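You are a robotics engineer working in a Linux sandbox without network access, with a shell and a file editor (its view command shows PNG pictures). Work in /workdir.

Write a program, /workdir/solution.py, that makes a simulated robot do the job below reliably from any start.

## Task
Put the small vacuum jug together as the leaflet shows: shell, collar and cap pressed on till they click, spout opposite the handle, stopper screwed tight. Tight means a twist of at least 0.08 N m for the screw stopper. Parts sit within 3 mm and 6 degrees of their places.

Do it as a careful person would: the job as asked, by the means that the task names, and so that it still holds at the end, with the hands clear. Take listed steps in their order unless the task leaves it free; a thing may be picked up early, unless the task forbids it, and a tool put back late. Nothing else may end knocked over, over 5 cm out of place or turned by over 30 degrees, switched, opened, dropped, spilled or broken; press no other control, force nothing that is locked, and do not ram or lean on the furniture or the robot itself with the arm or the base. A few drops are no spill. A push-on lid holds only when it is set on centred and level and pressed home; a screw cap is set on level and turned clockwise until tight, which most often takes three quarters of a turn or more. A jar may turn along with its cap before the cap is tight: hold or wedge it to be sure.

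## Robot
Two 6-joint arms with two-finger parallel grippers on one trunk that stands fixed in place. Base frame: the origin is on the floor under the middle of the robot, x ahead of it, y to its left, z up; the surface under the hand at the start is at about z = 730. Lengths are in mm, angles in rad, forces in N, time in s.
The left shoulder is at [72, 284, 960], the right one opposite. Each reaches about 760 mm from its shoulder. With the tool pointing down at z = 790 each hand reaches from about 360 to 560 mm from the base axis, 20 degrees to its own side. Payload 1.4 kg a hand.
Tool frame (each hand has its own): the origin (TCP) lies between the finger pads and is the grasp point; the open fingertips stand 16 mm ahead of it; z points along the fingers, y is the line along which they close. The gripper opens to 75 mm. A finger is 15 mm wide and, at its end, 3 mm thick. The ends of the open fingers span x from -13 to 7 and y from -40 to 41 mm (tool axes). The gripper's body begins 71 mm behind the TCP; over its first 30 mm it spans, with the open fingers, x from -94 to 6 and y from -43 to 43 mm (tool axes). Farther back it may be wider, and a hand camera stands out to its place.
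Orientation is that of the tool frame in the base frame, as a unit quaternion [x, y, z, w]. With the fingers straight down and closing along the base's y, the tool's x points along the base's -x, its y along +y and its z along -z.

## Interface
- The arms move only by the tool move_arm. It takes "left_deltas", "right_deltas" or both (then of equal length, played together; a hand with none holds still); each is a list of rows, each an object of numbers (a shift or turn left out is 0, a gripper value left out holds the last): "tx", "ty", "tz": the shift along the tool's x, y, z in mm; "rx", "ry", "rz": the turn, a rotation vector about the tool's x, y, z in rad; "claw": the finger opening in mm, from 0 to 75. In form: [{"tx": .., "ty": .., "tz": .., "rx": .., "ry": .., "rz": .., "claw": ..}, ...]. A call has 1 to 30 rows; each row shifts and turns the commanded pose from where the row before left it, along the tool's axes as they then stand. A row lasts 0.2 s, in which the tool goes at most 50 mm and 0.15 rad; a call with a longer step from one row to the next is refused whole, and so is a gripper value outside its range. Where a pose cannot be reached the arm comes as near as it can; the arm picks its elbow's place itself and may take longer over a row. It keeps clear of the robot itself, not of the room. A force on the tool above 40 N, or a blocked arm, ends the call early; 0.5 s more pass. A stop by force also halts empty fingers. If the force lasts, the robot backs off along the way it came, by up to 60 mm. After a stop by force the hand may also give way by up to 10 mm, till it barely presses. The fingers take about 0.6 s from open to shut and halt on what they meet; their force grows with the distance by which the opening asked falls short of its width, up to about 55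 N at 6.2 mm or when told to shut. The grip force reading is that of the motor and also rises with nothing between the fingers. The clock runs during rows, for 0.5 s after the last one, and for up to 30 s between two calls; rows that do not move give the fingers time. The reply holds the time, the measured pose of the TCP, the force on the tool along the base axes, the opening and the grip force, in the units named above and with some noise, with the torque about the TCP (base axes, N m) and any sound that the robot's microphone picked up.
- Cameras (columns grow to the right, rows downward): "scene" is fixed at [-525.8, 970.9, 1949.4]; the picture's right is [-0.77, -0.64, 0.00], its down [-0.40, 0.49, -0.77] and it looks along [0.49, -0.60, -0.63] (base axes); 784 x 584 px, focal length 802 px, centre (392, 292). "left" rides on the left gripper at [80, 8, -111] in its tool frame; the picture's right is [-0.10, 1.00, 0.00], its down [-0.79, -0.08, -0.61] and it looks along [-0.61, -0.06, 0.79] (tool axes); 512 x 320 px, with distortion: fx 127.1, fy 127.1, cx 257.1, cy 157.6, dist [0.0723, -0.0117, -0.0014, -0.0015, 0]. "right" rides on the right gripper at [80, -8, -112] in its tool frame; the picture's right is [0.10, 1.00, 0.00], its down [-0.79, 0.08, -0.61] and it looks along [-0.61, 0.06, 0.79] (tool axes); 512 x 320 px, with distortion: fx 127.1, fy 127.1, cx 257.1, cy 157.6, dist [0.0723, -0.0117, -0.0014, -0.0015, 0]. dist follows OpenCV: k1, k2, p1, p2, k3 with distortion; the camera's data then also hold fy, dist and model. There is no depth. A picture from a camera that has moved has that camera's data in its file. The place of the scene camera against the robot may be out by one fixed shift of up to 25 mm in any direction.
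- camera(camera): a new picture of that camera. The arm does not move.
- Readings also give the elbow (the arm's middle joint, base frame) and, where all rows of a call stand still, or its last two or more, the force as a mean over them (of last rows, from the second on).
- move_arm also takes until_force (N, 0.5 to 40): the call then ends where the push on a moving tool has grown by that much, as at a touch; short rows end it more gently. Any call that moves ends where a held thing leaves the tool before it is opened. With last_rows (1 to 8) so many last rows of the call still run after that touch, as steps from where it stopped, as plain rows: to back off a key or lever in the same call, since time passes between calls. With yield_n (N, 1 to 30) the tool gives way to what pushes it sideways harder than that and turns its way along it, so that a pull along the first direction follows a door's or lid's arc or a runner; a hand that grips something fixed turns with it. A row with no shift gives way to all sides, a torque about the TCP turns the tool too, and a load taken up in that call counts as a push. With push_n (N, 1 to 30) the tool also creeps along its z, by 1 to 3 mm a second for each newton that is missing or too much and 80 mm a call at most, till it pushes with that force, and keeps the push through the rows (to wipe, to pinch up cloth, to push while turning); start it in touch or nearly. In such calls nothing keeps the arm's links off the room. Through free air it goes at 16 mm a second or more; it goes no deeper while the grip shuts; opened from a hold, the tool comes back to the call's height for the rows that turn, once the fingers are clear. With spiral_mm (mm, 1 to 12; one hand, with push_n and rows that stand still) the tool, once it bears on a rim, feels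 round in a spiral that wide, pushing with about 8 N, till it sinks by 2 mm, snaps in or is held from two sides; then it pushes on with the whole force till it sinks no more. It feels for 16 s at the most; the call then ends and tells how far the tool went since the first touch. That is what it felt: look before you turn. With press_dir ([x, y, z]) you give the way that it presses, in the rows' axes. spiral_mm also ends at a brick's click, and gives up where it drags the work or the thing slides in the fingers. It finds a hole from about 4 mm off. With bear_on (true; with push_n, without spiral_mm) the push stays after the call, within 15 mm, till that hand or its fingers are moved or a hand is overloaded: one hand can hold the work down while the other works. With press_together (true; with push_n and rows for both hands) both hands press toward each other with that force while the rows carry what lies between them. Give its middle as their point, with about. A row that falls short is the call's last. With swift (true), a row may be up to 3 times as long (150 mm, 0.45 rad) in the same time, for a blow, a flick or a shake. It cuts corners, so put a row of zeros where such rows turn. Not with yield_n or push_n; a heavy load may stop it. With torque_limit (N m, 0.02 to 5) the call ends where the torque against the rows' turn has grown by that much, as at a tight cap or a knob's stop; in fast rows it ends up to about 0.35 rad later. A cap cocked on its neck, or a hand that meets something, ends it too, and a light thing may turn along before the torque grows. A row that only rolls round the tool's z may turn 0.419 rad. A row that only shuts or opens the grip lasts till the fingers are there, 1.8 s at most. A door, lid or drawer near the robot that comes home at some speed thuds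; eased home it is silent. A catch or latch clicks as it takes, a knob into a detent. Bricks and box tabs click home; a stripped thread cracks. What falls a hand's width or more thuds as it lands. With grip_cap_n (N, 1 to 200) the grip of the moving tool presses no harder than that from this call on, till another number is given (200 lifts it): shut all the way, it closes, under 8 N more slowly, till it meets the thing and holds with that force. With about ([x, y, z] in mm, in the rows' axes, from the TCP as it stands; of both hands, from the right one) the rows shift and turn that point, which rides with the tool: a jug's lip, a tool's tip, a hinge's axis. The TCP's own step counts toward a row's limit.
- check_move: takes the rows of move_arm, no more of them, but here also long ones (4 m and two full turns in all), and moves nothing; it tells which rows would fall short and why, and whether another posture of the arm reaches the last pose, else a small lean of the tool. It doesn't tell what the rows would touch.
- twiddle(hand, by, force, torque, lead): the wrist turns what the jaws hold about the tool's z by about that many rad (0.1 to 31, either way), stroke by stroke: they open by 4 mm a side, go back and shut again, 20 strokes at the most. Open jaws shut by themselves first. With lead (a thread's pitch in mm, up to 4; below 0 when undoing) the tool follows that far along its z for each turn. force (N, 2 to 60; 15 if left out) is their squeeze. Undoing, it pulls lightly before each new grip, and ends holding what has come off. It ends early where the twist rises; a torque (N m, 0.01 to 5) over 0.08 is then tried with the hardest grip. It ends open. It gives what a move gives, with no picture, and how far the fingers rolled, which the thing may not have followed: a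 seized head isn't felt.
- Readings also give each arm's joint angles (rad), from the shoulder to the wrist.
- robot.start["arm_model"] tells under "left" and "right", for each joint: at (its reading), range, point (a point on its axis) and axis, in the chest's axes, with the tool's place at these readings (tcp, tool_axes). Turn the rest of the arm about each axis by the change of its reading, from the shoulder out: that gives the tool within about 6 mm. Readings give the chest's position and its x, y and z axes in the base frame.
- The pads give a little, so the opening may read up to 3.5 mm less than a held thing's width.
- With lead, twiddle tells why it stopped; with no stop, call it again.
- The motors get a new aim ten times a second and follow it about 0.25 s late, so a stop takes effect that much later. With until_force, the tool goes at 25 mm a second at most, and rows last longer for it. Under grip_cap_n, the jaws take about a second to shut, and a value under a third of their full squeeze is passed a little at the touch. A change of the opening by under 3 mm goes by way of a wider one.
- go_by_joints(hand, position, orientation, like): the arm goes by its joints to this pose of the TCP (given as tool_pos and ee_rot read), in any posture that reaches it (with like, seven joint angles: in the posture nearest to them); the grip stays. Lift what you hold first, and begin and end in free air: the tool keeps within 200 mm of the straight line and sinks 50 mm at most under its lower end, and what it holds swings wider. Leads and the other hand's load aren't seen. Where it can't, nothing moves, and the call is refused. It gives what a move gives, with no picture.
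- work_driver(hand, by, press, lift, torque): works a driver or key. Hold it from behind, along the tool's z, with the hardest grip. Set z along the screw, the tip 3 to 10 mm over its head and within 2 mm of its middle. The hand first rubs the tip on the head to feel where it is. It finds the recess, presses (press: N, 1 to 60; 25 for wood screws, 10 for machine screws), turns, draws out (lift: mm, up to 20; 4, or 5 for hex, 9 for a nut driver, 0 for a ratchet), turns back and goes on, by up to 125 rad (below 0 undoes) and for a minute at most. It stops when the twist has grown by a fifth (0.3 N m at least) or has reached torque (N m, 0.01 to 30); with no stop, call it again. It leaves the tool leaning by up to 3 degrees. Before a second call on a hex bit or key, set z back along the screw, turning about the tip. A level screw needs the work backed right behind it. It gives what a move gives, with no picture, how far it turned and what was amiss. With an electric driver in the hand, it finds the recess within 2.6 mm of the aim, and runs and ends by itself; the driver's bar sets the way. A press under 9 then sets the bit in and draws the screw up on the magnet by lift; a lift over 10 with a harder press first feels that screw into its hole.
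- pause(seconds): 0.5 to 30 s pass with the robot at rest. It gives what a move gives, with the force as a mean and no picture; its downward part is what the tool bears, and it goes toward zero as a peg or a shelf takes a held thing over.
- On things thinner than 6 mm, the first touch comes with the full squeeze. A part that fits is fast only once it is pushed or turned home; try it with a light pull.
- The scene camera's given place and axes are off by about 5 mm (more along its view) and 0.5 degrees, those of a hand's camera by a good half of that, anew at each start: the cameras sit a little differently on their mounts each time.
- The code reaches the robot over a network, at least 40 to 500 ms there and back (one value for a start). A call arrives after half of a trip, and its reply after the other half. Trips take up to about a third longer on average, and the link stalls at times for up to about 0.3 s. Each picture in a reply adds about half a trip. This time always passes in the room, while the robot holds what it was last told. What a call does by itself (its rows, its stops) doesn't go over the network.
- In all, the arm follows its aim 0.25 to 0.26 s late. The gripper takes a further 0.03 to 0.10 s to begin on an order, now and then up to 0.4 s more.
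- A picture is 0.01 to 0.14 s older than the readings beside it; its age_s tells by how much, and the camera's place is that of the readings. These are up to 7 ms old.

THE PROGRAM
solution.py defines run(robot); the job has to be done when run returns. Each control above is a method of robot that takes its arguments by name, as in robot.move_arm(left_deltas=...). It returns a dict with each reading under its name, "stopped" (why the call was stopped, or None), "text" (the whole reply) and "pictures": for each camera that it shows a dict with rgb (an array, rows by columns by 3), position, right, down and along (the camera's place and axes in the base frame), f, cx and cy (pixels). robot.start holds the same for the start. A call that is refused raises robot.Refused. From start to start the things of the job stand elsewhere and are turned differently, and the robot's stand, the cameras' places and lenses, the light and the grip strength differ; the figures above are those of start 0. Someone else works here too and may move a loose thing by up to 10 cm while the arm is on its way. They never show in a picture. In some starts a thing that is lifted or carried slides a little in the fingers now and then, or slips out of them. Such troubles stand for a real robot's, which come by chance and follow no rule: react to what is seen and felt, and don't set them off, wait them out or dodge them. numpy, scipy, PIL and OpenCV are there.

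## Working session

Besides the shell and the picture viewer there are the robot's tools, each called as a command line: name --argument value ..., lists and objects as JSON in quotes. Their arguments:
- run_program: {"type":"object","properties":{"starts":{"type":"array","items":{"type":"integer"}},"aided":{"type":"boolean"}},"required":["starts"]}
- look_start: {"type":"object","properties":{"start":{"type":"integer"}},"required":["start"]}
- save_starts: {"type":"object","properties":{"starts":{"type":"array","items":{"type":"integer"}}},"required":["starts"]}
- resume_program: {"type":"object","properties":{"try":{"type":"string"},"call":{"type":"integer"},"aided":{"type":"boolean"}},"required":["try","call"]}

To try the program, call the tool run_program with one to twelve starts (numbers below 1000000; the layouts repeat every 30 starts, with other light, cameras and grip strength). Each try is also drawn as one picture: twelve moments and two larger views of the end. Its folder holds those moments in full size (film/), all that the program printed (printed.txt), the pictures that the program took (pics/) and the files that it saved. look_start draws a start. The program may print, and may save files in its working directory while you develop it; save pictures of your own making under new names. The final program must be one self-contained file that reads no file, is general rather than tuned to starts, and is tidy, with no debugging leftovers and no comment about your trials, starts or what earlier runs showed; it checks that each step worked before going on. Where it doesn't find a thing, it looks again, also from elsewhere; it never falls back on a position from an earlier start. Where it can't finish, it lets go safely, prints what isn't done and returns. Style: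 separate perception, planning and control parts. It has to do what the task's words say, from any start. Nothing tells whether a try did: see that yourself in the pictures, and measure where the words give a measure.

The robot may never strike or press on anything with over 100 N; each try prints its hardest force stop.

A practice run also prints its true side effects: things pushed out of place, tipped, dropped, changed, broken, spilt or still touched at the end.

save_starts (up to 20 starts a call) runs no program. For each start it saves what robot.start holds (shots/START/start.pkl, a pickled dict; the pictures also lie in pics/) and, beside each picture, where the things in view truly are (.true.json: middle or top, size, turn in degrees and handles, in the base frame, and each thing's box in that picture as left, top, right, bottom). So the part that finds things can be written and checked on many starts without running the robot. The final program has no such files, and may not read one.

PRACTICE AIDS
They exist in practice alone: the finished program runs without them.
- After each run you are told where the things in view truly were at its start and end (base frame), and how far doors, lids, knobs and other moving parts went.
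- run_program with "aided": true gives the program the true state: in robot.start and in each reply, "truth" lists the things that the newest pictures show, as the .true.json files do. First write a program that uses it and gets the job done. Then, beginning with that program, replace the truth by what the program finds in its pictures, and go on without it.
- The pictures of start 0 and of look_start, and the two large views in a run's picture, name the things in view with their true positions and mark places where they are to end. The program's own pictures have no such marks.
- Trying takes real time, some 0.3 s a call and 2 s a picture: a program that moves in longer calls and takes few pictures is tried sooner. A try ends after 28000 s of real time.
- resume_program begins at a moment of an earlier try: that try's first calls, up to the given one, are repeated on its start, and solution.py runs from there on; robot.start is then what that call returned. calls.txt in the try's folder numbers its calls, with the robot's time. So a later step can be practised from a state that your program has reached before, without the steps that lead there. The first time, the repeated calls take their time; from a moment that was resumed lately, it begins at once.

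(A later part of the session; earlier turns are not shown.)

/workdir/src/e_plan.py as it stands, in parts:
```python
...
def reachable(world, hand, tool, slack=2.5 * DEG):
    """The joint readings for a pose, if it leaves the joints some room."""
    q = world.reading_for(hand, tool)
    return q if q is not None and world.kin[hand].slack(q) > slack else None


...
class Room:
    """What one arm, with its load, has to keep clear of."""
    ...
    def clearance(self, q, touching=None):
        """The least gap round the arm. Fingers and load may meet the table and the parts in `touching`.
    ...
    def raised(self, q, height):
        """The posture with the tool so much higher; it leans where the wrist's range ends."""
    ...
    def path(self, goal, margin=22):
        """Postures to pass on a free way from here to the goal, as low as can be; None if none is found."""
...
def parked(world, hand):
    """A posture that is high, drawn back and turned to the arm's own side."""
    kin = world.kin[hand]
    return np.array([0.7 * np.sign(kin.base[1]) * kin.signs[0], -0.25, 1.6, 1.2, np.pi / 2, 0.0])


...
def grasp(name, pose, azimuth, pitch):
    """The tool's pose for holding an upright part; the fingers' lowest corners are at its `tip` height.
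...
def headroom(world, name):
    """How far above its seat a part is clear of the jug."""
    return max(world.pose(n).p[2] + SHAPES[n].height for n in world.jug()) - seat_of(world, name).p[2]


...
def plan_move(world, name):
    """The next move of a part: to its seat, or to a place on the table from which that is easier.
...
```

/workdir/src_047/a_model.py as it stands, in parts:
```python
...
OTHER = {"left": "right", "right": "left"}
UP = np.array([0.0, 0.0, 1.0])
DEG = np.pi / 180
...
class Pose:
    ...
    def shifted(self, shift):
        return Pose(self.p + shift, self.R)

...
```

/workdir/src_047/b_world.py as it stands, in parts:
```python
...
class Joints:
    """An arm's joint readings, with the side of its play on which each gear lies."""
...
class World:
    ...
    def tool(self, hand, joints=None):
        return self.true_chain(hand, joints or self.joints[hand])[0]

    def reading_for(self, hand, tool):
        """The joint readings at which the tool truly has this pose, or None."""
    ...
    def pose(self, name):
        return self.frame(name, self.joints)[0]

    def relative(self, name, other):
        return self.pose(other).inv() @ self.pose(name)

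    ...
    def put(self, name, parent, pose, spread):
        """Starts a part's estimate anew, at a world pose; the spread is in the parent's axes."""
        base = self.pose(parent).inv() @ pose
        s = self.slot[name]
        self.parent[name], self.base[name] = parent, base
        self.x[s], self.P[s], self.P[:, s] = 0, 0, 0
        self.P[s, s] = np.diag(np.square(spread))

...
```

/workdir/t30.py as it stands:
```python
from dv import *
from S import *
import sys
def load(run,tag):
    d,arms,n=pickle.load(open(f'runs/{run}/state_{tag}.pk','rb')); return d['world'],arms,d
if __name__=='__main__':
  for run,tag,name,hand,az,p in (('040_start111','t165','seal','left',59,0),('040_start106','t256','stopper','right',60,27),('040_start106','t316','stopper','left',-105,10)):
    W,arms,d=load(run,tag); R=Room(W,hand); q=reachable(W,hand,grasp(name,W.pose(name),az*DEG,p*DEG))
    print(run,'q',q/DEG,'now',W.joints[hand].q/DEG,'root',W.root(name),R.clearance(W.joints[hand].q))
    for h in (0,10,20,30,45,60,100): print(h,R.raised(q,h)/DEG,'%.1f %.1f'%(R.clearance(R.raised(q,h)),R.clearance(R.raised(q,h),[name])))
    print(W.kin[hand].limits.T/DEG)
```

run_program --starts '[196,202,188]'

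```text
start 196: the program ran to its end; ended at 1149 s after 510 calls; force stops 0; side effects: none; picture: runs/047_start196/film.png
truly, at the start (base frame, mm): jug foot middle [357.0, 55.0, 741.0], turned 158.0 degrees; buffer ring middle [234.0, 101.0, 738.0], turned -158.0 degrees; silvered liner middle [565.0, 338.0, 805.0], turned -164.0 degrees; sealing ring middle [354.0, 190.0, 735.0], turned -30.0 degrees; tea infuser middle [508.0, 152.0, 770.0], turned 140.0 degrees; steel shell middle [364.0, 407.0, 804.0], turned 170.0 degrees; pouring collar middle [423.0, -209.0, 750.0], turned -28.0 degrees; screw stopper middle [240.0, 17.0, 743.0], turned 171.0 degrees; steel cap middle [548.0, -73.0, 737.0], turned -5.0 degrees
truly, at the end (base frame, mm): jug foot middle [358.0, 56.0, 741.0], turned 155.0 degrees; steel shell middle [358.0, 34.0, 816.0], turned 90.0 degrees; pouring collar middle [358.0, 65.0, 897.0], turned 91.0 degrees; screw stopper middle [358.0, 56.0, 923.0], turned 9.0 degrees; steel cap middle [358.0, 56.0, 934.0], turned 12.0 degrees
Trouble with the seal: the seal does not sit in its place
The jug is put together.

start 202: the program ran to its end; ended at 1591 s after 657 calls; force stops 0; side effects: none; picture: runs/047_start202/film.png
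truly, at the start (base frame, mm): jug foot middle [656.0, -193.0, 741.0], turned 100.0 degrees; buffer ring middle [638.0, -24.0, 738.0], turned -18.0 degrees; silvered liner middle [528.0, 65.0, 805.0], turned 133.0 degrees; sealing ring middle [425.0, -1.0, 735.0], turned 103.0 degrees; tea infuser middle [530.0, -363.0, 770.0], turned 51.0 degrees; steel shell middle [481.0, 396.0, 804.0], turned 178.0 degrees; pouring collar middle [521.0, -73.0, 750.0], turned -50.0 degrees; screw stopper middle [391.0, -199.0, 743.0], turned 52.0 degrees; steel cap middle [422.0, -301.0, 737.0], turned -174.0 degrees
truly, at the end (base frame, mm): jug foot middle [441.0, 210.0, 741.0], turned 138.0 degrees; steel shell middle [459.0, 197.0, 816.0], turned 145.0 degrees; pouring collar middle [434.0, 215.0, 897.0], turned 147.0 degrees; screw stopper middle [441.0, 210.0, 923.0], turned -88.0 degrees; steel cap middle [441.0, 210.0, 934.0], turned -100.0 degrees
Trouble with the shell: the shell is not where it should be
Trouble with the shell: the shell is not where it should be
The jug is put together.

start 188: the program ran to its end; ended at 1602 s after 596 calls; force stops 0; side effects: none; picture: runs/047_start188/film.png
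truly, at the start (base frame, mm): jug foot middle [535.0, 34.0, 741.0], turned 84.0 degrees; buffer ring middle [413.0, 95.0, 738.0], turned -67.0 degrees; silvered liner middle [492.0, 265.0, 805.0], turned -118.0 degrees; sealing ring middle [546.0, -188.0, 735.0], turned 124.0 degrees; tea infuser middle [488.0, -282.0, 770.0], turned 121.0 degrees; steel shell middle [459.0, 477.0, 804.0], turned 45.0 degrees; pouring collar middle [360.0, -79.0, 750.0], turned -42.0 degrees; screw stopper middle [444.0, -372.0, 743.0], turned 80.0 degrees; steel cap middle [388.0, -187.0, 737.0], turned 57.0 degrees
truly, at the end (base frame, mm): steel shell middle [517.0, 48.0, 816.0], turned -40.0 degrees; pouring collar middle [541.0, 28.0, 897.0], turned -40.0 degrees; screw stopper middle [534.0, 34.0, 923.0], turned -45.0 degrees; steel cap middle [534.0, 34.0, 934.0], turned 83.0 degrees
Trouble with the liner: the liner is not where it should be
Trouble with the liner: index 0 is out of bounds for axis 0 with size 0
Trouble with the shell: stopped in row 15 (left hand): the held thing left the tool; the commanded pose is now the measured one
The jug is put together.
```

```bash
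cd /workdir; ls runs/047_start202 runs/047_start202/pics | head -20; sed -n 1,3p runs/047_start202/calls.txt | cut -c1-300; cat > t55.py <<'E'
from t30 import *
W,A,d=load('046_start172','pre_shell')
m,fin=plan_move(W,'shell'); print(m.hand,m.pitch/DEG,m.azimuth/DEG,m.goal.p,m.goal.yaw/DEG,W.pose('shell').p,W.pose('shell').yaw/DEG)
h=m.hand; t=grasp('shell',W.pose('shell'),m.azimuth,m.pitch); q=reachable(W,h,t); W.joints[h]=Joints(q); W.joints[OTHER[h]]=Joints(parked(W,OTHER[h])); W.put('shell',h,W.pose('shell'),np.ones(6)); W.gaps[h]=50
R=Room(W,h); q=R.raised(q,28); W.joints[h]=Joints(q)
goal=W.reading_for(h,m.goal.shifted(UP*(headroom(W,'shell')+14))@W.relative(h,'shell'))
print(R.clearance(q),R.clearance(goal),q/DEG,goal/DEG)
rise=W.tool(h,Joints(goal)).p[2]-W.tool(h).p[2]
for hh in (0,25,50,90):
    way=[q,R.raised(q,hh+rise),R.raised(goal,hh),goal]
    print(hh,[[int(R.clearance(x)) for x in np.linspace(a,b,9)] for a,b in zip(way,way[1:])])
    print('   lean',[int(np.arccos(W.tool(h,Joints(x)).R[2]@R.hanging[0])/DEG) for x in way],[W.tool(h,Joints(x)).p.round() for x in way])
for mg in (22,12,6): w=R.path(goal,mg); print(mg,w and [(W.tool(h,Joints(x)).p.round(),int(np.arccos(W.tool(h,Joints(x)).R[2]@R.hanging[0])/DEG)) for x in w])
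E
OMP_NUM_THREADS=1 python t55.py
```

```text
runs/047_start202:
calls.txt
film
film.png
pics
printed.txt
solution.py

runs/047_start202/pics:
000_left.json
000_left.png
000_right.json
000_right.png
000_scene.json
000_scene.png
004_scene.json
004_scene.png
007_left.json
007_left.png
010_left.json
1 3.7 s move_arm
2 7.6 s move_arm
3 7.8 s camera
left 20.0 -29.29311641660963 [436.56 207.52 741.85] -15.557341263927796 [484.83 101.23 729.99] -29.29311641660963
17.61246934877023 27.84183234711445 [24.8  35.92 71.68 51.51 88.16 -6.39] [13.66 21.32 58.31 79.52 89.35 -4.05]
0 [[17, 24, 25, 25, 24, 29, 37, 33, 33], [33, 23, 16, 15, 16, 16, 15, 19, 27], [27, 27, 27, 27, 27, 27, 27, 27, 27]]
   lean [0, 2, 0, 0] [array([481., 102., 914.]), array([ 453.,  114., 1068.]), array([ 432.,  208., 1066.]), array([ 432.,  208., 1066.])]
25 [[17, 28, 32, 35, 39, 51, 51, 53, 53], [53, 53, 46, 42, 41, 41, 40, 39, 39], [39, 37, 34, 32, 30, 29, 28, 27, 27]]
   lean [0, 8, 2, 0] [array([481., 102., 914.]), array([ 457.,  112., 1099.]), array([ 444.,  205., 1093.]), array([ 432.,  208., 1066.])]
50 [[17, 25, 27, 27, 38, 39, 42, 53, 50], [50, 50, 51, 51, 51, 51, 51, 51, 51], [51, 53, 54, 48, 41, 35, 30, 27, 27]]
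   lean [0, 9, 9, 0] [array([481., 102., 914.]), array([ 425.,  126., 1126.]), array([ 451.,  203., 1126.]), array([ 432.,  208., 1066.])]
90 [[17, 35, 45, 52, 46, 41, 35, 29, 23], [23, 24, 24, 24, 24, 24, 24, 24, 24], [24, 30, 36, 41, 47, 53, 41, 29, 27]]
   lean [0, 23, 22, 0] [array([481., 102., 914.]), array([ 436.,  121., 1191.]), array([ 461.,  200., 1190.]), array([ 432.,  208., 1066.])]
22 [(array([ 457.,  112., 1099.]), 8), (array([ 444.,  205., 1093.]), 2), (array([ 432.,  208., 1066.]), 0)]
12 [(array([ 453.,  114., 1068.]), 2), (array([ 432.,  208., 1066.]), 0), (array([ 432.,  208., 1066.]), 0)]
6 [(array([ 453.,  114., 1068.]), 2), (array([ 432.,  208., 1066.]), 0), (array([ 432.,  208., 1066.]), 0)]
```

```bash
cd /workdir && ls runs/047_start202/pics/*.png | sed 's/.*\///; s/.png//' | awk -F_ '$1>112 && $1<175' | tr '\n' ' '; sed -n 118,140p runs/047_start202/calls.txt | tr '\n' ';'
```

```text
116_left 117_right 125_left 126_right 130_right 131_left 132_scene 139_left 142_left 147_left 152_right 153_left 156_right 157_left 167_right 168_left 173_left 174_right 118 327.0 s move_arm;119 327.9 s move_arm;120 328.1 s camera;121 328.8 s camera;122 332.7 s move_arm;123 336.3 s move_arm;124 336.5 s camera;125 337.1 s camera;126 341.1 s move_arm;127 344.6 s move_arm;128 348.1 s move_arm;129 351.7 s move_arm;130 355.2 s move_arm;131 357.0 s move_arm;132 359.7 s move_arm;133 362.4 s move_arm;134 362.7 s camera;135 363.2 s camera;136 364.9 s move_arm;137 366.5 s move_arm;138 369.8 s move_arm;139 370.1 s camera;140 370.7 s camera;
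```

```bash
cd /workdir && cat > mos.py <<'E'
import cv2,sys,numpy as np
d=sys.argv[1]; ims=[]
for n in sys.argv[2:]:
    a=cv2.resize(cv2.imread(f'runs/{d}/pics/{n}.png'),(512,320),interpolation=cv2.INTER_AREA); cv2.putText(a,n,(5,15),0,.5,(0,255,255),1); ims.append(a)
while len(ims)%3: ims.append(0*ims[0])
cv2.imwrite('v/a.png',np.vstack([np.hstack(ims[i:i+3]) for i in range(0,len(ims),3)]))
E
python mos.py 047_start202 139_left 142_left 147_left 152_right 153_left 156_right 157_left 167_right 168_left
```

```text
(no output)
```

View /workdir/v/a.png

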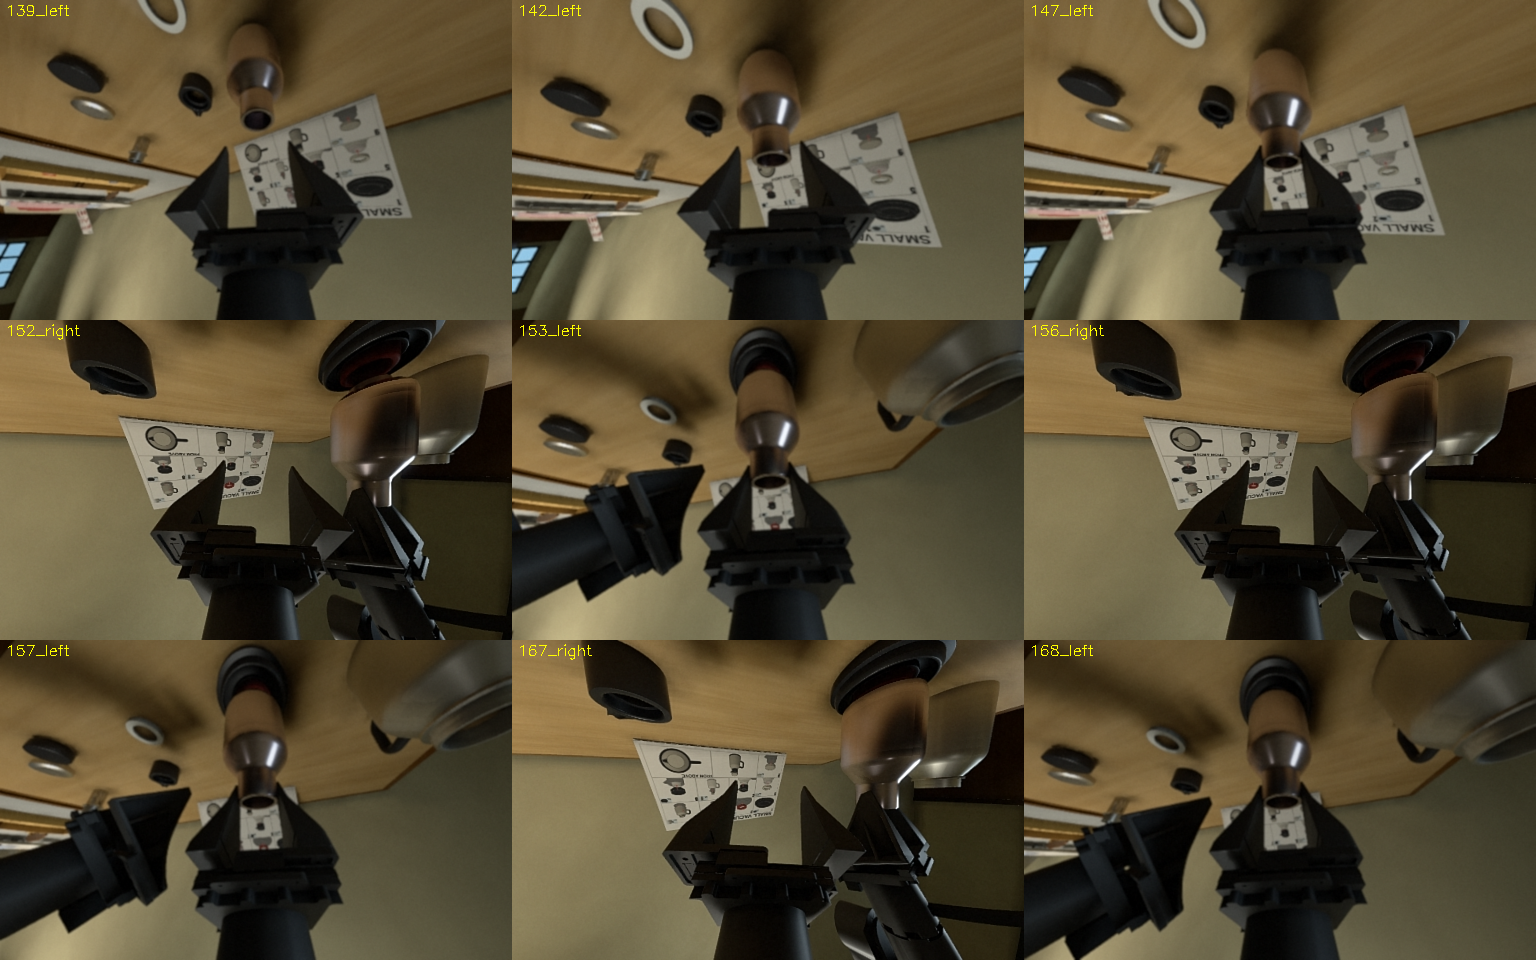

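```bash
cd /workdir && ls runs/047_start202/pics/*.png | sed 's/.*\///; s/.png//' | awk -F_ '$1>174 && $1<250' | tr '\n' ' '; python mos.py 047_start202 $(ls runs/047_start202/pics/*.png | sed 's/.*\///; s/.png//' | awk -F_ '$1>176 && $1<250' | head -9)
```

```text
175_scene 178_left 181_left 188_left 192_right 193_left 196_scene 197_left 198_right 201_left 210_left 215_scene 216_left 217_right 218_left 219_right 220_scene 222_scene 224_left 225_scene 227_left 231_left 235_left 239_left 242_right 243_left 
```

View /workdir/v/a.png

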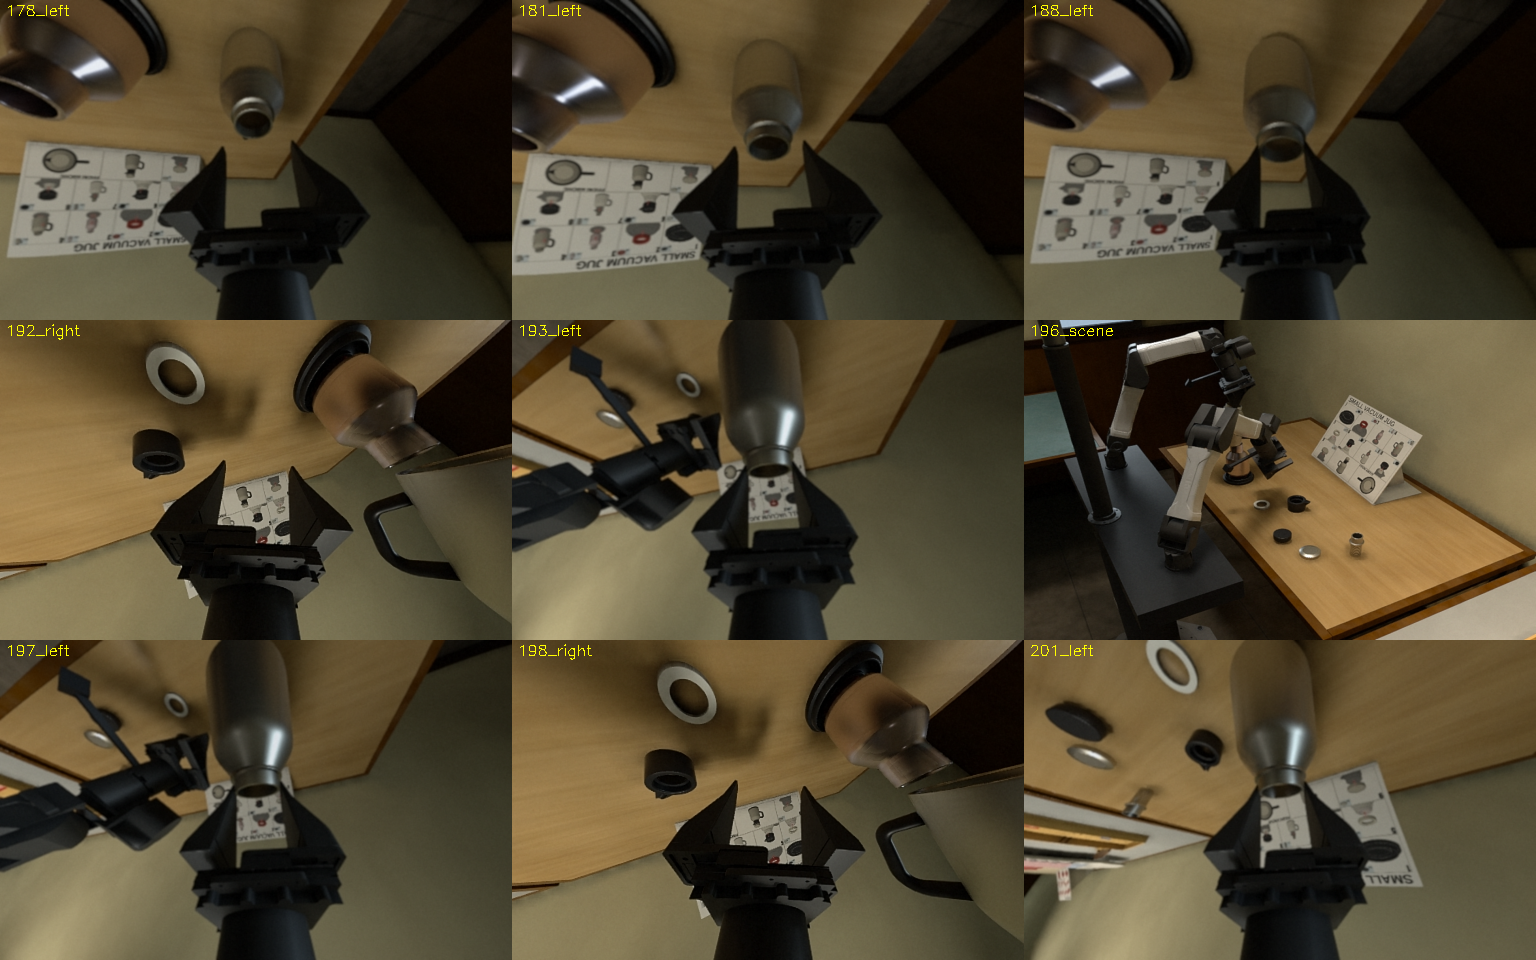

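```bash
cd /workdir && ls && wc -l src/*.py && ls runs 2>/dev/null | tail -30
```

```text
__pycache__
an1.py
an10.py
an2.py
an3.py
an4.py
an5.py
an6.py
an7.py
an8.py
an9.py
body.npy
build.py
collar.pk
cols.pk
devlib.py
dj.py
ds.py
dv.py
e1.py
ed.py
ex.py
exb.py
exf.py
exs.py
exs2.py
feats0.pk
feats1.pk
geo.py
harness.py
jobs.txt
mkset.py
mos.py
pics
plot.py
pri.py
rep.sh
replay.py
rival0.pk
rival1.pk
rp
rp.log
runs
set.pk
shots
solution.py
src
src_040
src_044
src_045
src_046
src_047
start0
stub.py
sv.py
t1.py
t10.py
t11.py
t12.py
t13.py
t14.py
t15.py
t16.py
t17.py
t18.py
t19.py
t2.py
t20.py
t21.py
t22.py
t23.py
t24.py
t25.py
t26.py
t27.py
t28.py
t29.py
t3.py
t30.py
t31.py
t32.py
t33.py
t34.py
t35.py
t4.py
t40.py
t41.py
t42.py
t43.py
t44.py
t45.py
t46.py
t47.py
t48.py
t49.py
t5.py
t50.py
t51.py
t52.py
t53.py
t54.py
t55.py
t6.py
t7.py
t8.py
t9.py
v
   396 src/a_model.py
   277 src/b_world.py
   215 src/c_fit.py
   220 src/d_find.py
   447 src/e_plan.py
   232 src/f_control.py
   591 src/g_job.py
  2378 total
044_start143
044_start146
044_start149
045_start150
045_start151
045_start152
045_start153
045_start154
045_start155
045_start157
045_start158
045_start159
045_start160
045_start161
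045_start162
046_start163
046_start164
046_start165
046_start166
046_start167
046_start168
046_start169
046_start170
046_start171
046_start172
046_start173
046_start174
047_start188
047_start196
047_start202
```

```bash
cd /workdir && cat src/g_job.py
```

```text
# ======================================================================================
# Job
# ======================================================================================

SEEN = 0.22
SURVEY = 7
ATTEMPTS = 8
STEPS = list(PARTS)[1:]
FAULTS = (Trouble, ArithmeticError, LookupError, RuntimeError, ValueError)
SEATED = [0.7, 0.7, 0.3, 0.4 * DEG, 0.4 * DEG, 2 * DEG]
PRESSES = (4, 8, 12, 16, 21, 26)
LAID_ON = {"collar": 4, "stopper": Thread.DEPTH + 4.5}  # height above the seat at which the fingers let go
SEARCH = [(0, 0), (0, 0)] + [r * np.array([np.cos(2.4 * k), np.sin(2.4 * k)]) for k, r in enumerate(np.linspace(0.7, 2.4, 10))]


class Job:
    """The leaflet's steps."""

    def __init__(self, robot):
        self.world = World(robot.start)
        self.arms = Arms(robot, self.world)
        self.screwed, self.fitted, self.done, self.hushed = Thread(), [], [], 0

    # ---- looking

    def look(self, *cameras):
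        """Takes pictures into the filter. Gives, for each part in view, how well they bear it out."""
        support = {}
        for camera in cameras:
            for name, (value, _) in fit_picture(self.world, self.arms.picture(camera), list(self.world.parent)).items():
                support[name] = max(value, support.get(name, 0))
        return support

    def confirm(self, name, *cameras):
        support = self.look(*cameras)
        if support.get(name, 0) < SEEN:
            raise Trouble("the %s is not where it should be" % name)
        return support

    def check_hold(self, name, hand, *cameras, slide=1.0):
        """Measures anew how the part lies in the fingers."""
        self.feel_hold(name, hand)
        self.world.loosen(name, slide * np.array([1, 0.1, 1, 0.3 * DEG, 1.2 * DEG, 0.3 * DEG]), PINCH)
        if name == "shell":
            self.world.loosen_turn(name, slide * 1.3 * DEG)
        return self.confirm(name, *cameras, hand)

    def outlooks(self, search):
        """Takes the cameras to one place after another, and names the camera that is ready."""
        world, arms = self.world, self.arms
        for hand in HANDS:
            self.park(hand)
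        yield "scene"
        for hand in HANDS:
            yield from (hand for q in survey_postures(world, hand) if arms.travel(hand, q))
            self.park(hand)
        for _ in range(8):
            point = search.next_place()
            hand = min(HANDS, key=lambda h: np.linalg.norm(point - world.kin[h].base))
            self.park(OTHER[hand])
            points = point + 40 * np.vstack([np.eye(3)[:2], -np.eye(3)[:2]])
            if any(arms.travel(hand, q) for q in viewpoints(world, hand, points, distance=260, elevation=60 * DEG)):
                yield hand

    def find(self, *cameras, pictures=1):
        """Looks till the place of every part is known: first with the cameras as they stand, then from elsewhere."""
        world, search = self.world, Search(self.world)
        for camera in itertools.chain(cameras, self.outlooks(search)):
            search.add(self.arms.picture(camera))
            if len(search.album) >= pictures and not world.missing():
                break
        search.refit(fine=True)
        world.known = np.vstack([world.known] + [world.pose(name).p[:2] for name in world.loose()])

    def find_jug(self):
        """Looks for the jug round the place where it stood."""
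        largest = max(self.world.jug(), key=lambda name: SHAPES[name].bound)
        if self.look("scene", *HANDS).get(largest, 0) < SEEN:
            for hand in HANDS:
                self.park(hand)
            self.world.loosen("foot", [45, 45, 0, 0, 0, 0])
            self.look("scene", *HANDS)

    def feel_hold(self, name, hand):
        if self.world.gaps[hand] < SHUT or abs(self.world.gaps[hand] - PARTS[name].width + 1) > 3.5:
            raise Trouble("the fingers do not hold the %s" % name)

    def watch(self, hand, points, busy, elevation):
        """Brings a hand's camera to where it sees the points well, clear of the other arm's postures `busy`."""
        world, other = self.world, OTHER[hand]
        keep_off = np.vstack([world.arm_balls(other, Joints(q), OPEN) for q in busy])
        across = (world.tool(other, Joints(busy[-1])) @ world.mount[other]).p - points.mean(0)
        distance = 125 + 0.55 * np.ptp(points[:, 2])
        any(self.arms.travel(hand, q) for q in viewpoints(world, hand, points, across, keep_off, distance, elevation))

    def watch_seat(self, name, hand, busy):
        seat, ring = seat_of(self.world, name).p, 28 * np.vstack([np.eye(3)[:2], -np.eye(3)[:2]])
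        top = np.clip(headroom(self.world, name) + 14, 0, 30) + SHAPES[name].height
        self.watch(hand, np.vstack([seat + ring, seat + ring + UP * top]), busy, (35 if name == "collar" else 20) * DEG)

    def inspect(self, name):
        """Looks at a part from near by till its handle or spout is found."""
        world, across = self.world, None
        if name in world.missing():
            raise Trouble("cannot find the " + name)
        for _ in range(3):
            if name not in world.votes:
                return
            points = placed(world.pose(name), SHAPES[name].balls())[:, :3]
            hand = min(HANDS, key=lambda h: np.linalg.norm(points.mean(0) - world.kin[h].base))
            self.park(OTHER[hand])
            any(self.arms.travel(hand, q) for q in viewpoints(world, hand, points, across, distance=190, elevation=60 * DEG))
            self.confirm(name, hand)
            across = (world.tool(hand) @ world.mount[hand]).p - points.mean(0)
        if name in world.votes:
            raise Trouble("it is not clear which way the %s is turned" % name)

    # ---- moving

    def go(self, hand, goal, then=()):
        """Travels to a posture; the other arm first makes room for it and for the postures `then`."""
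        world, other = self.world, OTHER[hand]
        load = Room(world, hand).load
        mine = np.vstack([np.vstack([world.arm_balls(hand, Joints(q), OPEN), placed(world.tool(hand, Joints(q)), load)])
                          for q in [*np.linspace(self.arms.read(hand), goal, 5)[1:], *then]])
        if ball_gap(mine, world.arm_balls(other)) < 35:
            self.park(other)
        if not self.arms.travel(hand, goal):
            self.park(other)
            if not self.arms.travel(hand, goal, (22, 12, 6)):
                raise Trouble("no free way for the %s arm" % hand)

    def park(self, hand):
        if sweep(self.arms.read(hand), parked(self.world, hand)) > 30:
            self.arms.travel(hand, parked(self.world, hand), (22, 12, 6))

    def holding_at(self, name, hand, pose):
        """The tool's pose that gives the held part this pose."""
        return pose @ self.world.relative(hand, name)

    # ---- handling

    def grip(self, name, move, force=FIRM):
        world, arms, hand = self.world, self.arms, move.hand

        def at(lift=0.0):
            return grasp(name, world.pose(name), move.azimuth, move.pitch).shifted(UP * lift)

        q = arms.posture(hand, at())
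        arms.fingers(hand, opening(name))
        self.go(hand, Room(world, hand).raised(q, SHAPES[name].height - PARTS[name].tip + 30), [q])
        world.loosen(name, [2, 2, 0, 0, 0, 0])
        self.confirm(name, hand)
        arms.follow(hand, [arms.posture(hand, at(lift)) for lift in (25, 17, 9)], 12)
        arms.settle(hand, at(6), rounds=1)
        self.confirm(name, hand)
        world.failed[hand].append(q)
        if not arms.settle(hand, at(), within=1.2) and np.linalg.norm(world.tool(hand).apply(PINCH) - at().apply(PINCH)) > 5:
            raise Trouble("the hand does not get to the %s" % name)
        arms.fingers(hand, 0, force)
        self.feel_hold(name, hand)
        tool, pose = world.tool(hand), world.pose(name)
        aside = (tool.local(pose.apply(UP * PARTS[name].tip))[1] + PARTS[name].aside) * tool.R[:, 1]
        world.put(name, hand, pose.shifted(-aside), [0.3, 0.6, 0.3, 0.2 * DEG, 0.2 * DEG, 1.5 * DEG])
        world.loosen(name, [1.2, 0, 1.2, 0.7 * DEG, 1.2 * DEG, 0.7 * DEG], PINCH)

    def take(self, name, move):
        arms, hand = self.arms, move.hand
        self.grip(name, move)
        arms.weight[hand] = PARTS[name].weight
        arms.follow(hand, [Room(self.world, hand).raised(arms.read(hand), 28)], 6)
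        self.check_hold(name, hand)

    def let_go(self, name, hand, parent):
        world, arms = self.world, self.arms
        arms.weight[hand] = 0
        arms.relax(hand)
        pose = world.pose(name)
        arms.fingers(hand, opening(name))
        world.put(name, parent, pose, [1.5, 1.5, 2, 2 * DEG, 2 * DEG, 3 * DEG])
        room, q = Room(world, hand), arms.read(hand)
        arms.follow(hand, [room.raised(q, h) for h in np.linspace(0, SHAPES[name].height - PARTS[name].tip + 28, 5)[1:]], 7)

    def put_down(self, name, hand, goal):
        """Stands the held part on the table."""
        arms = self.arms
        q = arms.posture(hand, self.holding_at(name, hand, goal))
        self.go(hand, Room(self.world, hand).raised(q, 28), [q])
        with contextlib.suppress(Trouble):
            self.check_hold(name, hand, slide=3)
        arms.settle(hand, self.holding_at(name, hand, goal.shifted(UP * 12)), within=2.5)
        for _ in range(3):
            arms.glide(hand, self.holding_at(name, hand, goal.shifted(-2 * UP)))
            if self.world.pose(name).p[2] < TABLE + 1:
                break
        self.let_go(name, hand, None)
        self.world.put_on_table(name, standing(self.world.pose(name).p, self.world.pose(name).yaw), 2)
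        self.confirm(name, hand)

    # ---- setting a part on the jug

    def over_seat(self, name, turn, height):
        seat = seat_of(self.world, name)
        return Pose(seat.p + UP * height, seat.R if name == "collar" else turn)

    def height(self, name):
        return self.world.pose(name).p[2] - seat_of(self.world, name).p[2]

    def past(self, name, gate):
        """From the gate to the part's point that has to pass it."""
        own, other, level = gate
        return self.world.pose(name).apply(UP * own) - self.world.pose(other).apply(UP * level)

    def bring(self, name, hand, turn):
        """Holds the part over the jug, with the other hand's camera looking on."""
        world, arms = self.world, self.arms
        clear = headroom(world, name) + 14
        high, low = (arms.posture(hand, self.holding_at(name, hand, self.over_seat(name, turn, h))) for h in (clear, 0))
        self.go(hand, high, [low])
        self.feel_hold(name, hand)
        self.watch_seat(name, OTHER[hand], [high, low])
        support = self.check_hold(name, hand, OTHER[hand], slide=3)
        if max(support.get(other, 0) for other in world.jug()) < SEEN:
            raise Trouble("the jug is not where it stood")
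        if self.past(name, PARTS[name].gates[0])[2] > 20:
            arms.settle(hand, self.holding_at(name, hand, self.over_seat(name, turn, clear - 4)), world.relative(name, hand).p, 1.5)

    def tap(self, name, hand, turn, gate, offset, free, look):
        """Aims the part at a gate from a little above, and dips it in."""
        world, arms = self.world, self.arms
        own, other, level = gate

        def start():
            goal = self.over_seat(name, turn, 0)
            goal.p = world.pose(other).apply(UP * level) + np.append(offset, -own)
            return arms.dipped(hand, arms.posture(hand, self.holding_at(name, hand, goal)), -7)

        def miss():
            _, points, axes = world.true_chain(hand, world.joints[hand])
            course = np.cross(axes[1], world.pose(name).apply(UP * own) - points[1])
            away = self.past(name, gate)
            return np.linalg.norm((away - course * away[2] / course[2])[:2] - offset) + max(0, abs(away[2] - 7) - 4)

        if self.past(name, gate)[2] > 12:
            arms.glide(hand, world.tool(hand, Joints(start())))
        elif self.past(name, gate)[2] < 3:
            arms.dip(hand, self.past(name, gate)[2] - 6)
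        if look:
            arms.sway(hand, [start()], learn=0.6 * free)
            self.check_hold(name, hand, OTHER[hand])
        for turn_no in range(8):
            if miss() < (0.4 if free else 0.8) + 0.06 * turn_no:
                break
            arms.sway(hand, [start()], learn=0.45 if free else 0.2)
        for _ in range(2):
            arms.dip(hand, self.past(name, gate)[2] + 6)
            if self.past(name, gate)[2] < -3:
                break

    def thread(self, name, hand, turn):
        """Takes the part through its gates."""
        gates = PARTS[name].gates
        misses = dict.fromkeys(gates, 0)
        while ahead := [gate for gate in gates if self.past(name, gate)[2] > -3]:
            gate = ahead[0]
            if misses[gate] == len(SEARCH):
                raise Trouble("the %s does not go on the %s" % (name, gate[1]))
            if misses[gate]:
                self.jostle(gate[1])
            self.tap(name, hand, turn, gate, np.array(SEARCH[misses[gate]]), gate is gates[0], gate is gates[0] or misses[gate])
            self.feel_hold(name, hand)
            misses[gate] += 1

    def jostle(self, name):
        """Allows for what a touch may have done to the jug."""
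        self.world.loosen("foot", [0.7, 0.7, 0, 0, 0, 0.5 * DEG])
        if name == "liner":
            self.world.loosen(name, [0.2, 0.2, 0, 0.3 * DEG, 0.3 * DEG, 0])

    def sink(self, name, hand, turn, level=-2):
        """Lowers the part till it rests, or to a level above its seat."""
        while (height := self.height(name)) > level + 3:
            self.arms.glide(hand, self.holding_at(name, hand, self.over_seat(name, turn, max(height - 16, level))))
            if height - self.height(name) < 1.5:
                break

    def press(self, name, hand, forces):
        """Bears on the part with growing force, till it clicks. Tells whether it has."""
        arms, q = self.arms, self.arms.read(hand)
        per_newton = arms.strain(hand, self.world.pose(name).p, -UP)
        with contextlib.suppress(Trouble):
            for before, force in zip((0,) + forces, forces):
                if not self.clicked:
                    arms.sway(hand, [q + per_newton * before, q + per_newton * force], 2, strength=1.1)
        return self.clicked

    def listen(self):
        self.hushed = len(self.arms.heard)

    @property
    def clicked(self):
        return "snap" in self.arms.heard[self.hushed:]

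    @property
    def gaping(self):
        """Whether a joint that should hold by now has not clicked, or has popped apart since."""
        return sum(PARTS[name].clicks for name in self.fitted) > self.arms.heard.count("snap") - self.arms.heard.count("pop")

    def set_on(self, name, hand, turn):
        """Takes the held part to its place. Stopper and collar are only laid on, and centre themselves."""
        self.bring(name, hand, turn)
        self.listen()
        self.thread(name, hand, turn)
        if name in LAID_ON:
            self.sink(name, hand, turn, LAID_ON[name])
        else:
            self.push_home(name, hand, turn)
        self.let_go(name, hand, PARTS[name].on)
        self.jostle(None)
        self.check_set(name, hand, OTHER[hand])

    def push_home(self, name, hand, turn):
        self.sink(name, hand, turn)
        if PARTS[name].clicks:
            if not self.press(name, hand, PRESSES):
                raise Trouble("the %s did not click" % name)
        else:
            if self.height(name) > 1.5:
                self.press(name, hand, (3,))
            self.check_hold(name, hand, OTHER[hand])
            if self.height(name) > 3.5:
                raise Trouble("the %s does not go down to its place" % name)

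    def check_set(self, name, *cameras):
        return self.check_thread(Thread.DEPTH, *cameras) if name == "stopper" else self.check_seat(name, *cameras)

    def spout_error(self):
        return abs(wrap(self.world.pose("collar").yaw - seat_of(self.world, "collar").yaw))

    def aim_spout(self, hand):
        """Turns the held collar, which lies loose on the neck, till its spout is opposite the handle."""
        for _ in range(3):
            if self.spout_error() > 1.2 * DEG and not self.clicked:
                self.arms.glide(hand, self.holding_at("collar", hand, self.over_seat("collar", None, 2)))

    def check_thread(self, height, *cameras):
        """Measures how high the stopper stands on its thread."""
        world, seat = self.world, seat_of(self.world, "stopper")
        world.put("stopper", "collar", seat.shifted(UP * height), [0.8, 0.8, 2, 1.5 * DEG, 1.5 * DEG, 0])
        self.confirm("stopper", *cameras)
        if world.pose("stopper").tilt > 4 * DEG or self.height("stopper") > Thread.DEPTH + 2.5:
            raise Trouble("the stopper does not sit on its thread")
        return self.height("stopper")

    def stroke(self, hand, pitch, azimuths, thread):
        """Grips the stopper and turns it till the wrist's range ends or it is tight. Gives the last azimuth."""
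        world, arms, azimuth, grip = self.world, self.arms, azimuths[0], thread.grip
        arms.settle(hand, stopper_grasp(world, azimuth, pitch, thread.height), rounds=4)
        arms.fingers(hand, 0, grip)
        self.feel_hold("stopper", hand)
        while azimuth > azimuths[-1] + 0.5 * DEG and thread.grip < grip + 3 and not (thread.tight or self.gaping):
            step = min(thread.step, azimuth - azimuths[-1])
            azimuth -= step
            arms.weight[hand] = -thread.bearing
            arms.follow(hand, [arms.posture(hand, stopper_grasp(world, azimuth, pitch, thread.height - 1))], 12)
            thread.note(step, arms.twist(hand, world.pose("stopper").p))
        arms.weight[hand] = 0
        arms.relax(hand)
        arms.fingers(hand, opening("stopper"))
        self.jostle(None)
        return azimuth

    def screw(self):
        """Screws the stopper down stroke by stroke. The hand comes and goes in the middle of its range."""
        world, arms, thread = self.world, self.arms, self.screwed
        hand, pitch, azimuths = plan_strokes(world)
        azimuth = middle = azimuths[len(azimuths) // 2]

        def swing(start, end):
            return [arms.posture(hand, stopper_grasp(world, between, pitch, thread.height + 3))
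                    for between in np.linspace(start, end, 2 + int(abs(end - start) / (12 * DEG)))]

        busy, low = swing(azimuths[0], azimuths[-1]), swing(middle, middle)[0]
        arms.fingers(hand, opening("stopper"))
        self.go(hand, Room(world, hand).raised(low, 45), busy)
        self.watch_seat("stopper", OTHER[hand], busy[::2] + [low])
        self.check_thread(thread.height, hand, OTHER[hand])
        arms.settle(hand, stopper_grasp(world, middle, pitch, thread.height + 24), within=2.5, rounds=3)
        arms.line(hand, stopper_grasp(world, middle, pitch, thread.height + 3))
        while not (thread.tight or self.gaping):
            if thread.turned > 3 * thread.TURNS:
                raise Trouble("the stopper does not get tight")
            arms.follow(hand, swing(azimuth, azimuths[0]), 20)
            thread.seen(self.check_thread(thread.height, hand, OTHER[hand]))
            azimuth = self.stroke(hand, pitch, azimuths, thread)
        arms.follow(hand, swing(azimuth, middle), 20)
        arms.follow(hand, [Room(world, hand).raised(arms.read(hand), height) for height in (15, 30, 45)], 8)
        if not thread.tight:
            raise Trouble("a joint of the jug has come apart")
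        world.put("stopper", "collar", seat_of(world, "stopper"), [0.8, 0.8, 2, 1.5 * DEG, 1.5 * DEG, 0])
        self.check_seat("stopper", hand, OTHER[hand])

    def check_seat(self, name, *cameras):
        """Makes sure that the part sits in its place, and from then on takes it to be there."""
        world, part = self.world, PARTS[name]
        self.confirm(name, *cameras)
        pose, seat = world.pose(name), seat_of(world, name)
        if np.linalg.norm(pose.p - seat.p) > 3.5 or pose.tilt > 4 * DEG:
            raise Trouble("the %s does not sit in its place" % name)
        world.put(name, part.on, Pose(np.append((pose.p + seat.p)[:2] / 2, seat.p[2]), rot(UP * pose.yaw)), SEATED)

    def fit(self, name):
        if name in self.world.jug():
            return self.reseat(name)
        for needed in (name, "collar") if name == "shell" else (name,):
            self.inspect(needed)
        for _ in range(3):
            move, last = plan_move(self.world, name)
            self.take(name, move)
            if last:
                return self.set_on(name, move.hand, move.goal.R)
            self.put_down(name, move.hand, move.goal)
        raise Trouble("the %s cannot be brought to the jug" % name)

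    def place_foot(self):
        self.inspect("foot")
        move = plan_site(self.world)
        if move is not None:
            self.take("foot", move)
            self.put_down("foot", move.hand, move.goal)

    # ---- putting things right

    def withdraw(self, name, hand):
        """Lifts a held part straight off the jug."""
        world = self.world
        if name not in world.jug() and "foot" in world.jug() and PARTS[name].on in world.parent:
            lift = headroom(world, name) + 14 - self.height(name)
            if lift > 0 and np.linalg.norm((world.pose(name).p - seat_of(world, name).p)[:2]) < 40:
                self.arms.relax(hand)
                self.arms.glide(hand, world.tool(hand).shifted(UP * lift))

    def reseat(self, name):
        """Looks again at a part that was let go on the jug; if it does not sit right, it is set on anew."""
        world, part, support = self.world, PARTS[name], 0
        world.loosen(name, [2, 2, 3, 4 * DEG, 4 * DEG, 2 * DEG])
        for hand in HANDS:
            self.park(OTHER[hand])
            self.watch_seat(name, hand, [self.arms.read(OTHER[hand])])
            support = max(support, self.look(hand).get(name, 0))
        if name == "stopper" and self.screwed.turned:
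            return None
        with contextlib.suppress(Trouble):
            return self.check_set(name, hand)
        if part.clicks and self.clicked:
            return world.put(name, part.on, self.over_seat(name, rot(UP * world.pose(name).yaw), 0), SEATED)
        if support < SEEN:
            world.forget(name)
            raise Trouble("the %s is not on the jug" % name)
        move = plan_regrip(world, name, world.pose(name))
        self.grip(name, move)
        self.arms.weight[move.hand] = part.weight
        self.withdraw(name, move.hand)
        return self.set_on(name, move.hand, move.goal.R)

    def press_shoulder(self):
        """Presses the shell on the foot with the open fingertips, beside the collar."""
        world, arms = self.world, self.arms
        pose = seat_of(world, "collar").shifted(-44 * UP)
        move = plan_regrip(world, "collar", pose)
        hand, tool = move.hand, grasp("collar", pose, move.azimuth, move.pitch)
        top = max(world.pose(name).p[2] + SHAPES[name].height for name in world.jug())
        above = tool.shifted(UP * (top + 15 - pose.p[2] - PARTS["collar"].tip))
        arms.fingers(hand, OPEN)
        self.go(hand, Room(world, hand).raised(arms.posture(hand, tool), above.p[2] - tool.p[2]), [arms.posture(hand, tool)])
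        self.confirm("shell", hand)
        arms.settle(hand, above, rounds=2)
        self.listen()
        arms.glide(hand, tool)
        self.press("shell", hand, PRESSES[:3])
        arms.relax(hand)
        arms.glide(hand, above)

    def fasten(self, name):
        """Grips a part that lies on the jug, turns it right and presses it home."""
        world = self.world
        world.loosen(name, [1, 1, 1, DEG, DEG, 6 * DEG])
        world.doubt_lug(name, 50 * DEG)
        self.inspect(name)
        move = plan_regrip(world, name, world.pose(name))
        self.grip(name, move, 15)
        self.listen()
        if name == "collar":
            self.aim_spout(move.hand)
        self.press(name, move.hand, PRESSES[:4])
        self.let_go(name, move.hand, PARTS[name].on)
        self.jostle(None)
        self.check_seat(name, move.hand)

    def close_joints(self):
        """The clicks and pops tell whether a joint is open, but not which: presses one after the other home."""
        for name in ("cap", "collar", "shell"):
            if name in self.fitted and self.gaping:
                self.press_shoulder() if name == "shell" else self.fasten(name)
        if self.gaping:
            raise Trouble("a joint of the jug is not fast")

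    def free_hands(self):
        """Puts down what a hand still holds, and takes both hands up and away from the parts."""
        world, arms = self.world, self.arms
        for hand in HANDS:
            if world.gaps[hand] < SHUT or hand not in world.parent.values():
                arms.weight[hand] = 0
            arms.relax(hand)
            for name in [name for name, parent in world.parent.items() if parent == hand]:
                if world.gaps[hand] < SHUT:
                    world.forget(name)
                elif name in self.fitted or PARTS[name].clicks and self.clicked and self.height(name) < 4:
                    self.let_go(name, hand, PARTS[name].on)
                else:
                    self.withdraw(name, hand)
                    self.find_jug() if len(world.jug()) > 1 else self.find(hand, OTHER[hand], "scene")
                    self.put_down(name, hand, plan_set_aside(world, name, hand))
            if SHUT < world.gaps[hand] < OPEN - 2:
                arms.fingers(hand, min(OPEN, world.gaps[hand] + 16))
            room = Room(world, hand)
            if room.clearance(arms.read(hand)) < 10:
                arms.follow(hand, [room.raised(arms.read(hand), height) for height in (15, 30, 45)], 8)
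            arms.fingers(hand, OPEN)

    def recover(self, name, afresh):
        """After a trouble: frees the hands, and finds out anew where the jug and the part are."""
        world = self.world
        self.free_hands()
        if afresh:
            world.doubt()
        if len(world.jug()) > 1:
            self.find_jug()
        if name in world.loose():
            world.forget(name)
        self.find(*sorted(HANDS, key=lambda hand: world.tool(hand).p[2]), "scene", pictures=SURVEY + 3 if afresh else 1)

    # ---- the whole job

    def step(self, name):
        self.find("scene")
        self.close_joints()
        if name == "buffer":
            self.place_foot()
        if name not in self.fitted:
            self.fit(name)
            if name == "stopper":
                self.screw()
            self.fitted.append(name)
        self.close_joints()
        self.done.append(name)

    def insist(self, name):
        """Does a step, and after a trouble puts things right and tries again."""
        self.world.failed = {hand: [] for hand in HANDS}
        for attempt in range(ATTEMPTS):
            try:
                if attempt:
                    self.recover(name, afresh=attempt % 3 == 0)
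                return self.step(name)
            except FAULTS as trouble:
                print("Trouble with the %s: %s" % (name, trouble))
        raise Trouble("gave up on the " + name)

    def clear_hands(self):
        for action in self.free_hands, *(functools.partial(self.park, hand) for hand in HANDS):
            with contextlib.suppress(*FAULTS):
                action()

    def work(self):
        self.find(pictures=SURVEY)
        for name in STEPS:
            self.insist(name)


def run(robot):
    job = Job(robot)
    try:
        job.work()
    except FAULTS as trouble:
        print("Stopped: %s" % trouble)
    job.clear_hands()
    left = [name for name in STEPS if name not in job.done]
    print("Not done: " + ", ".join(left) if left else "The jug is put together.")
```

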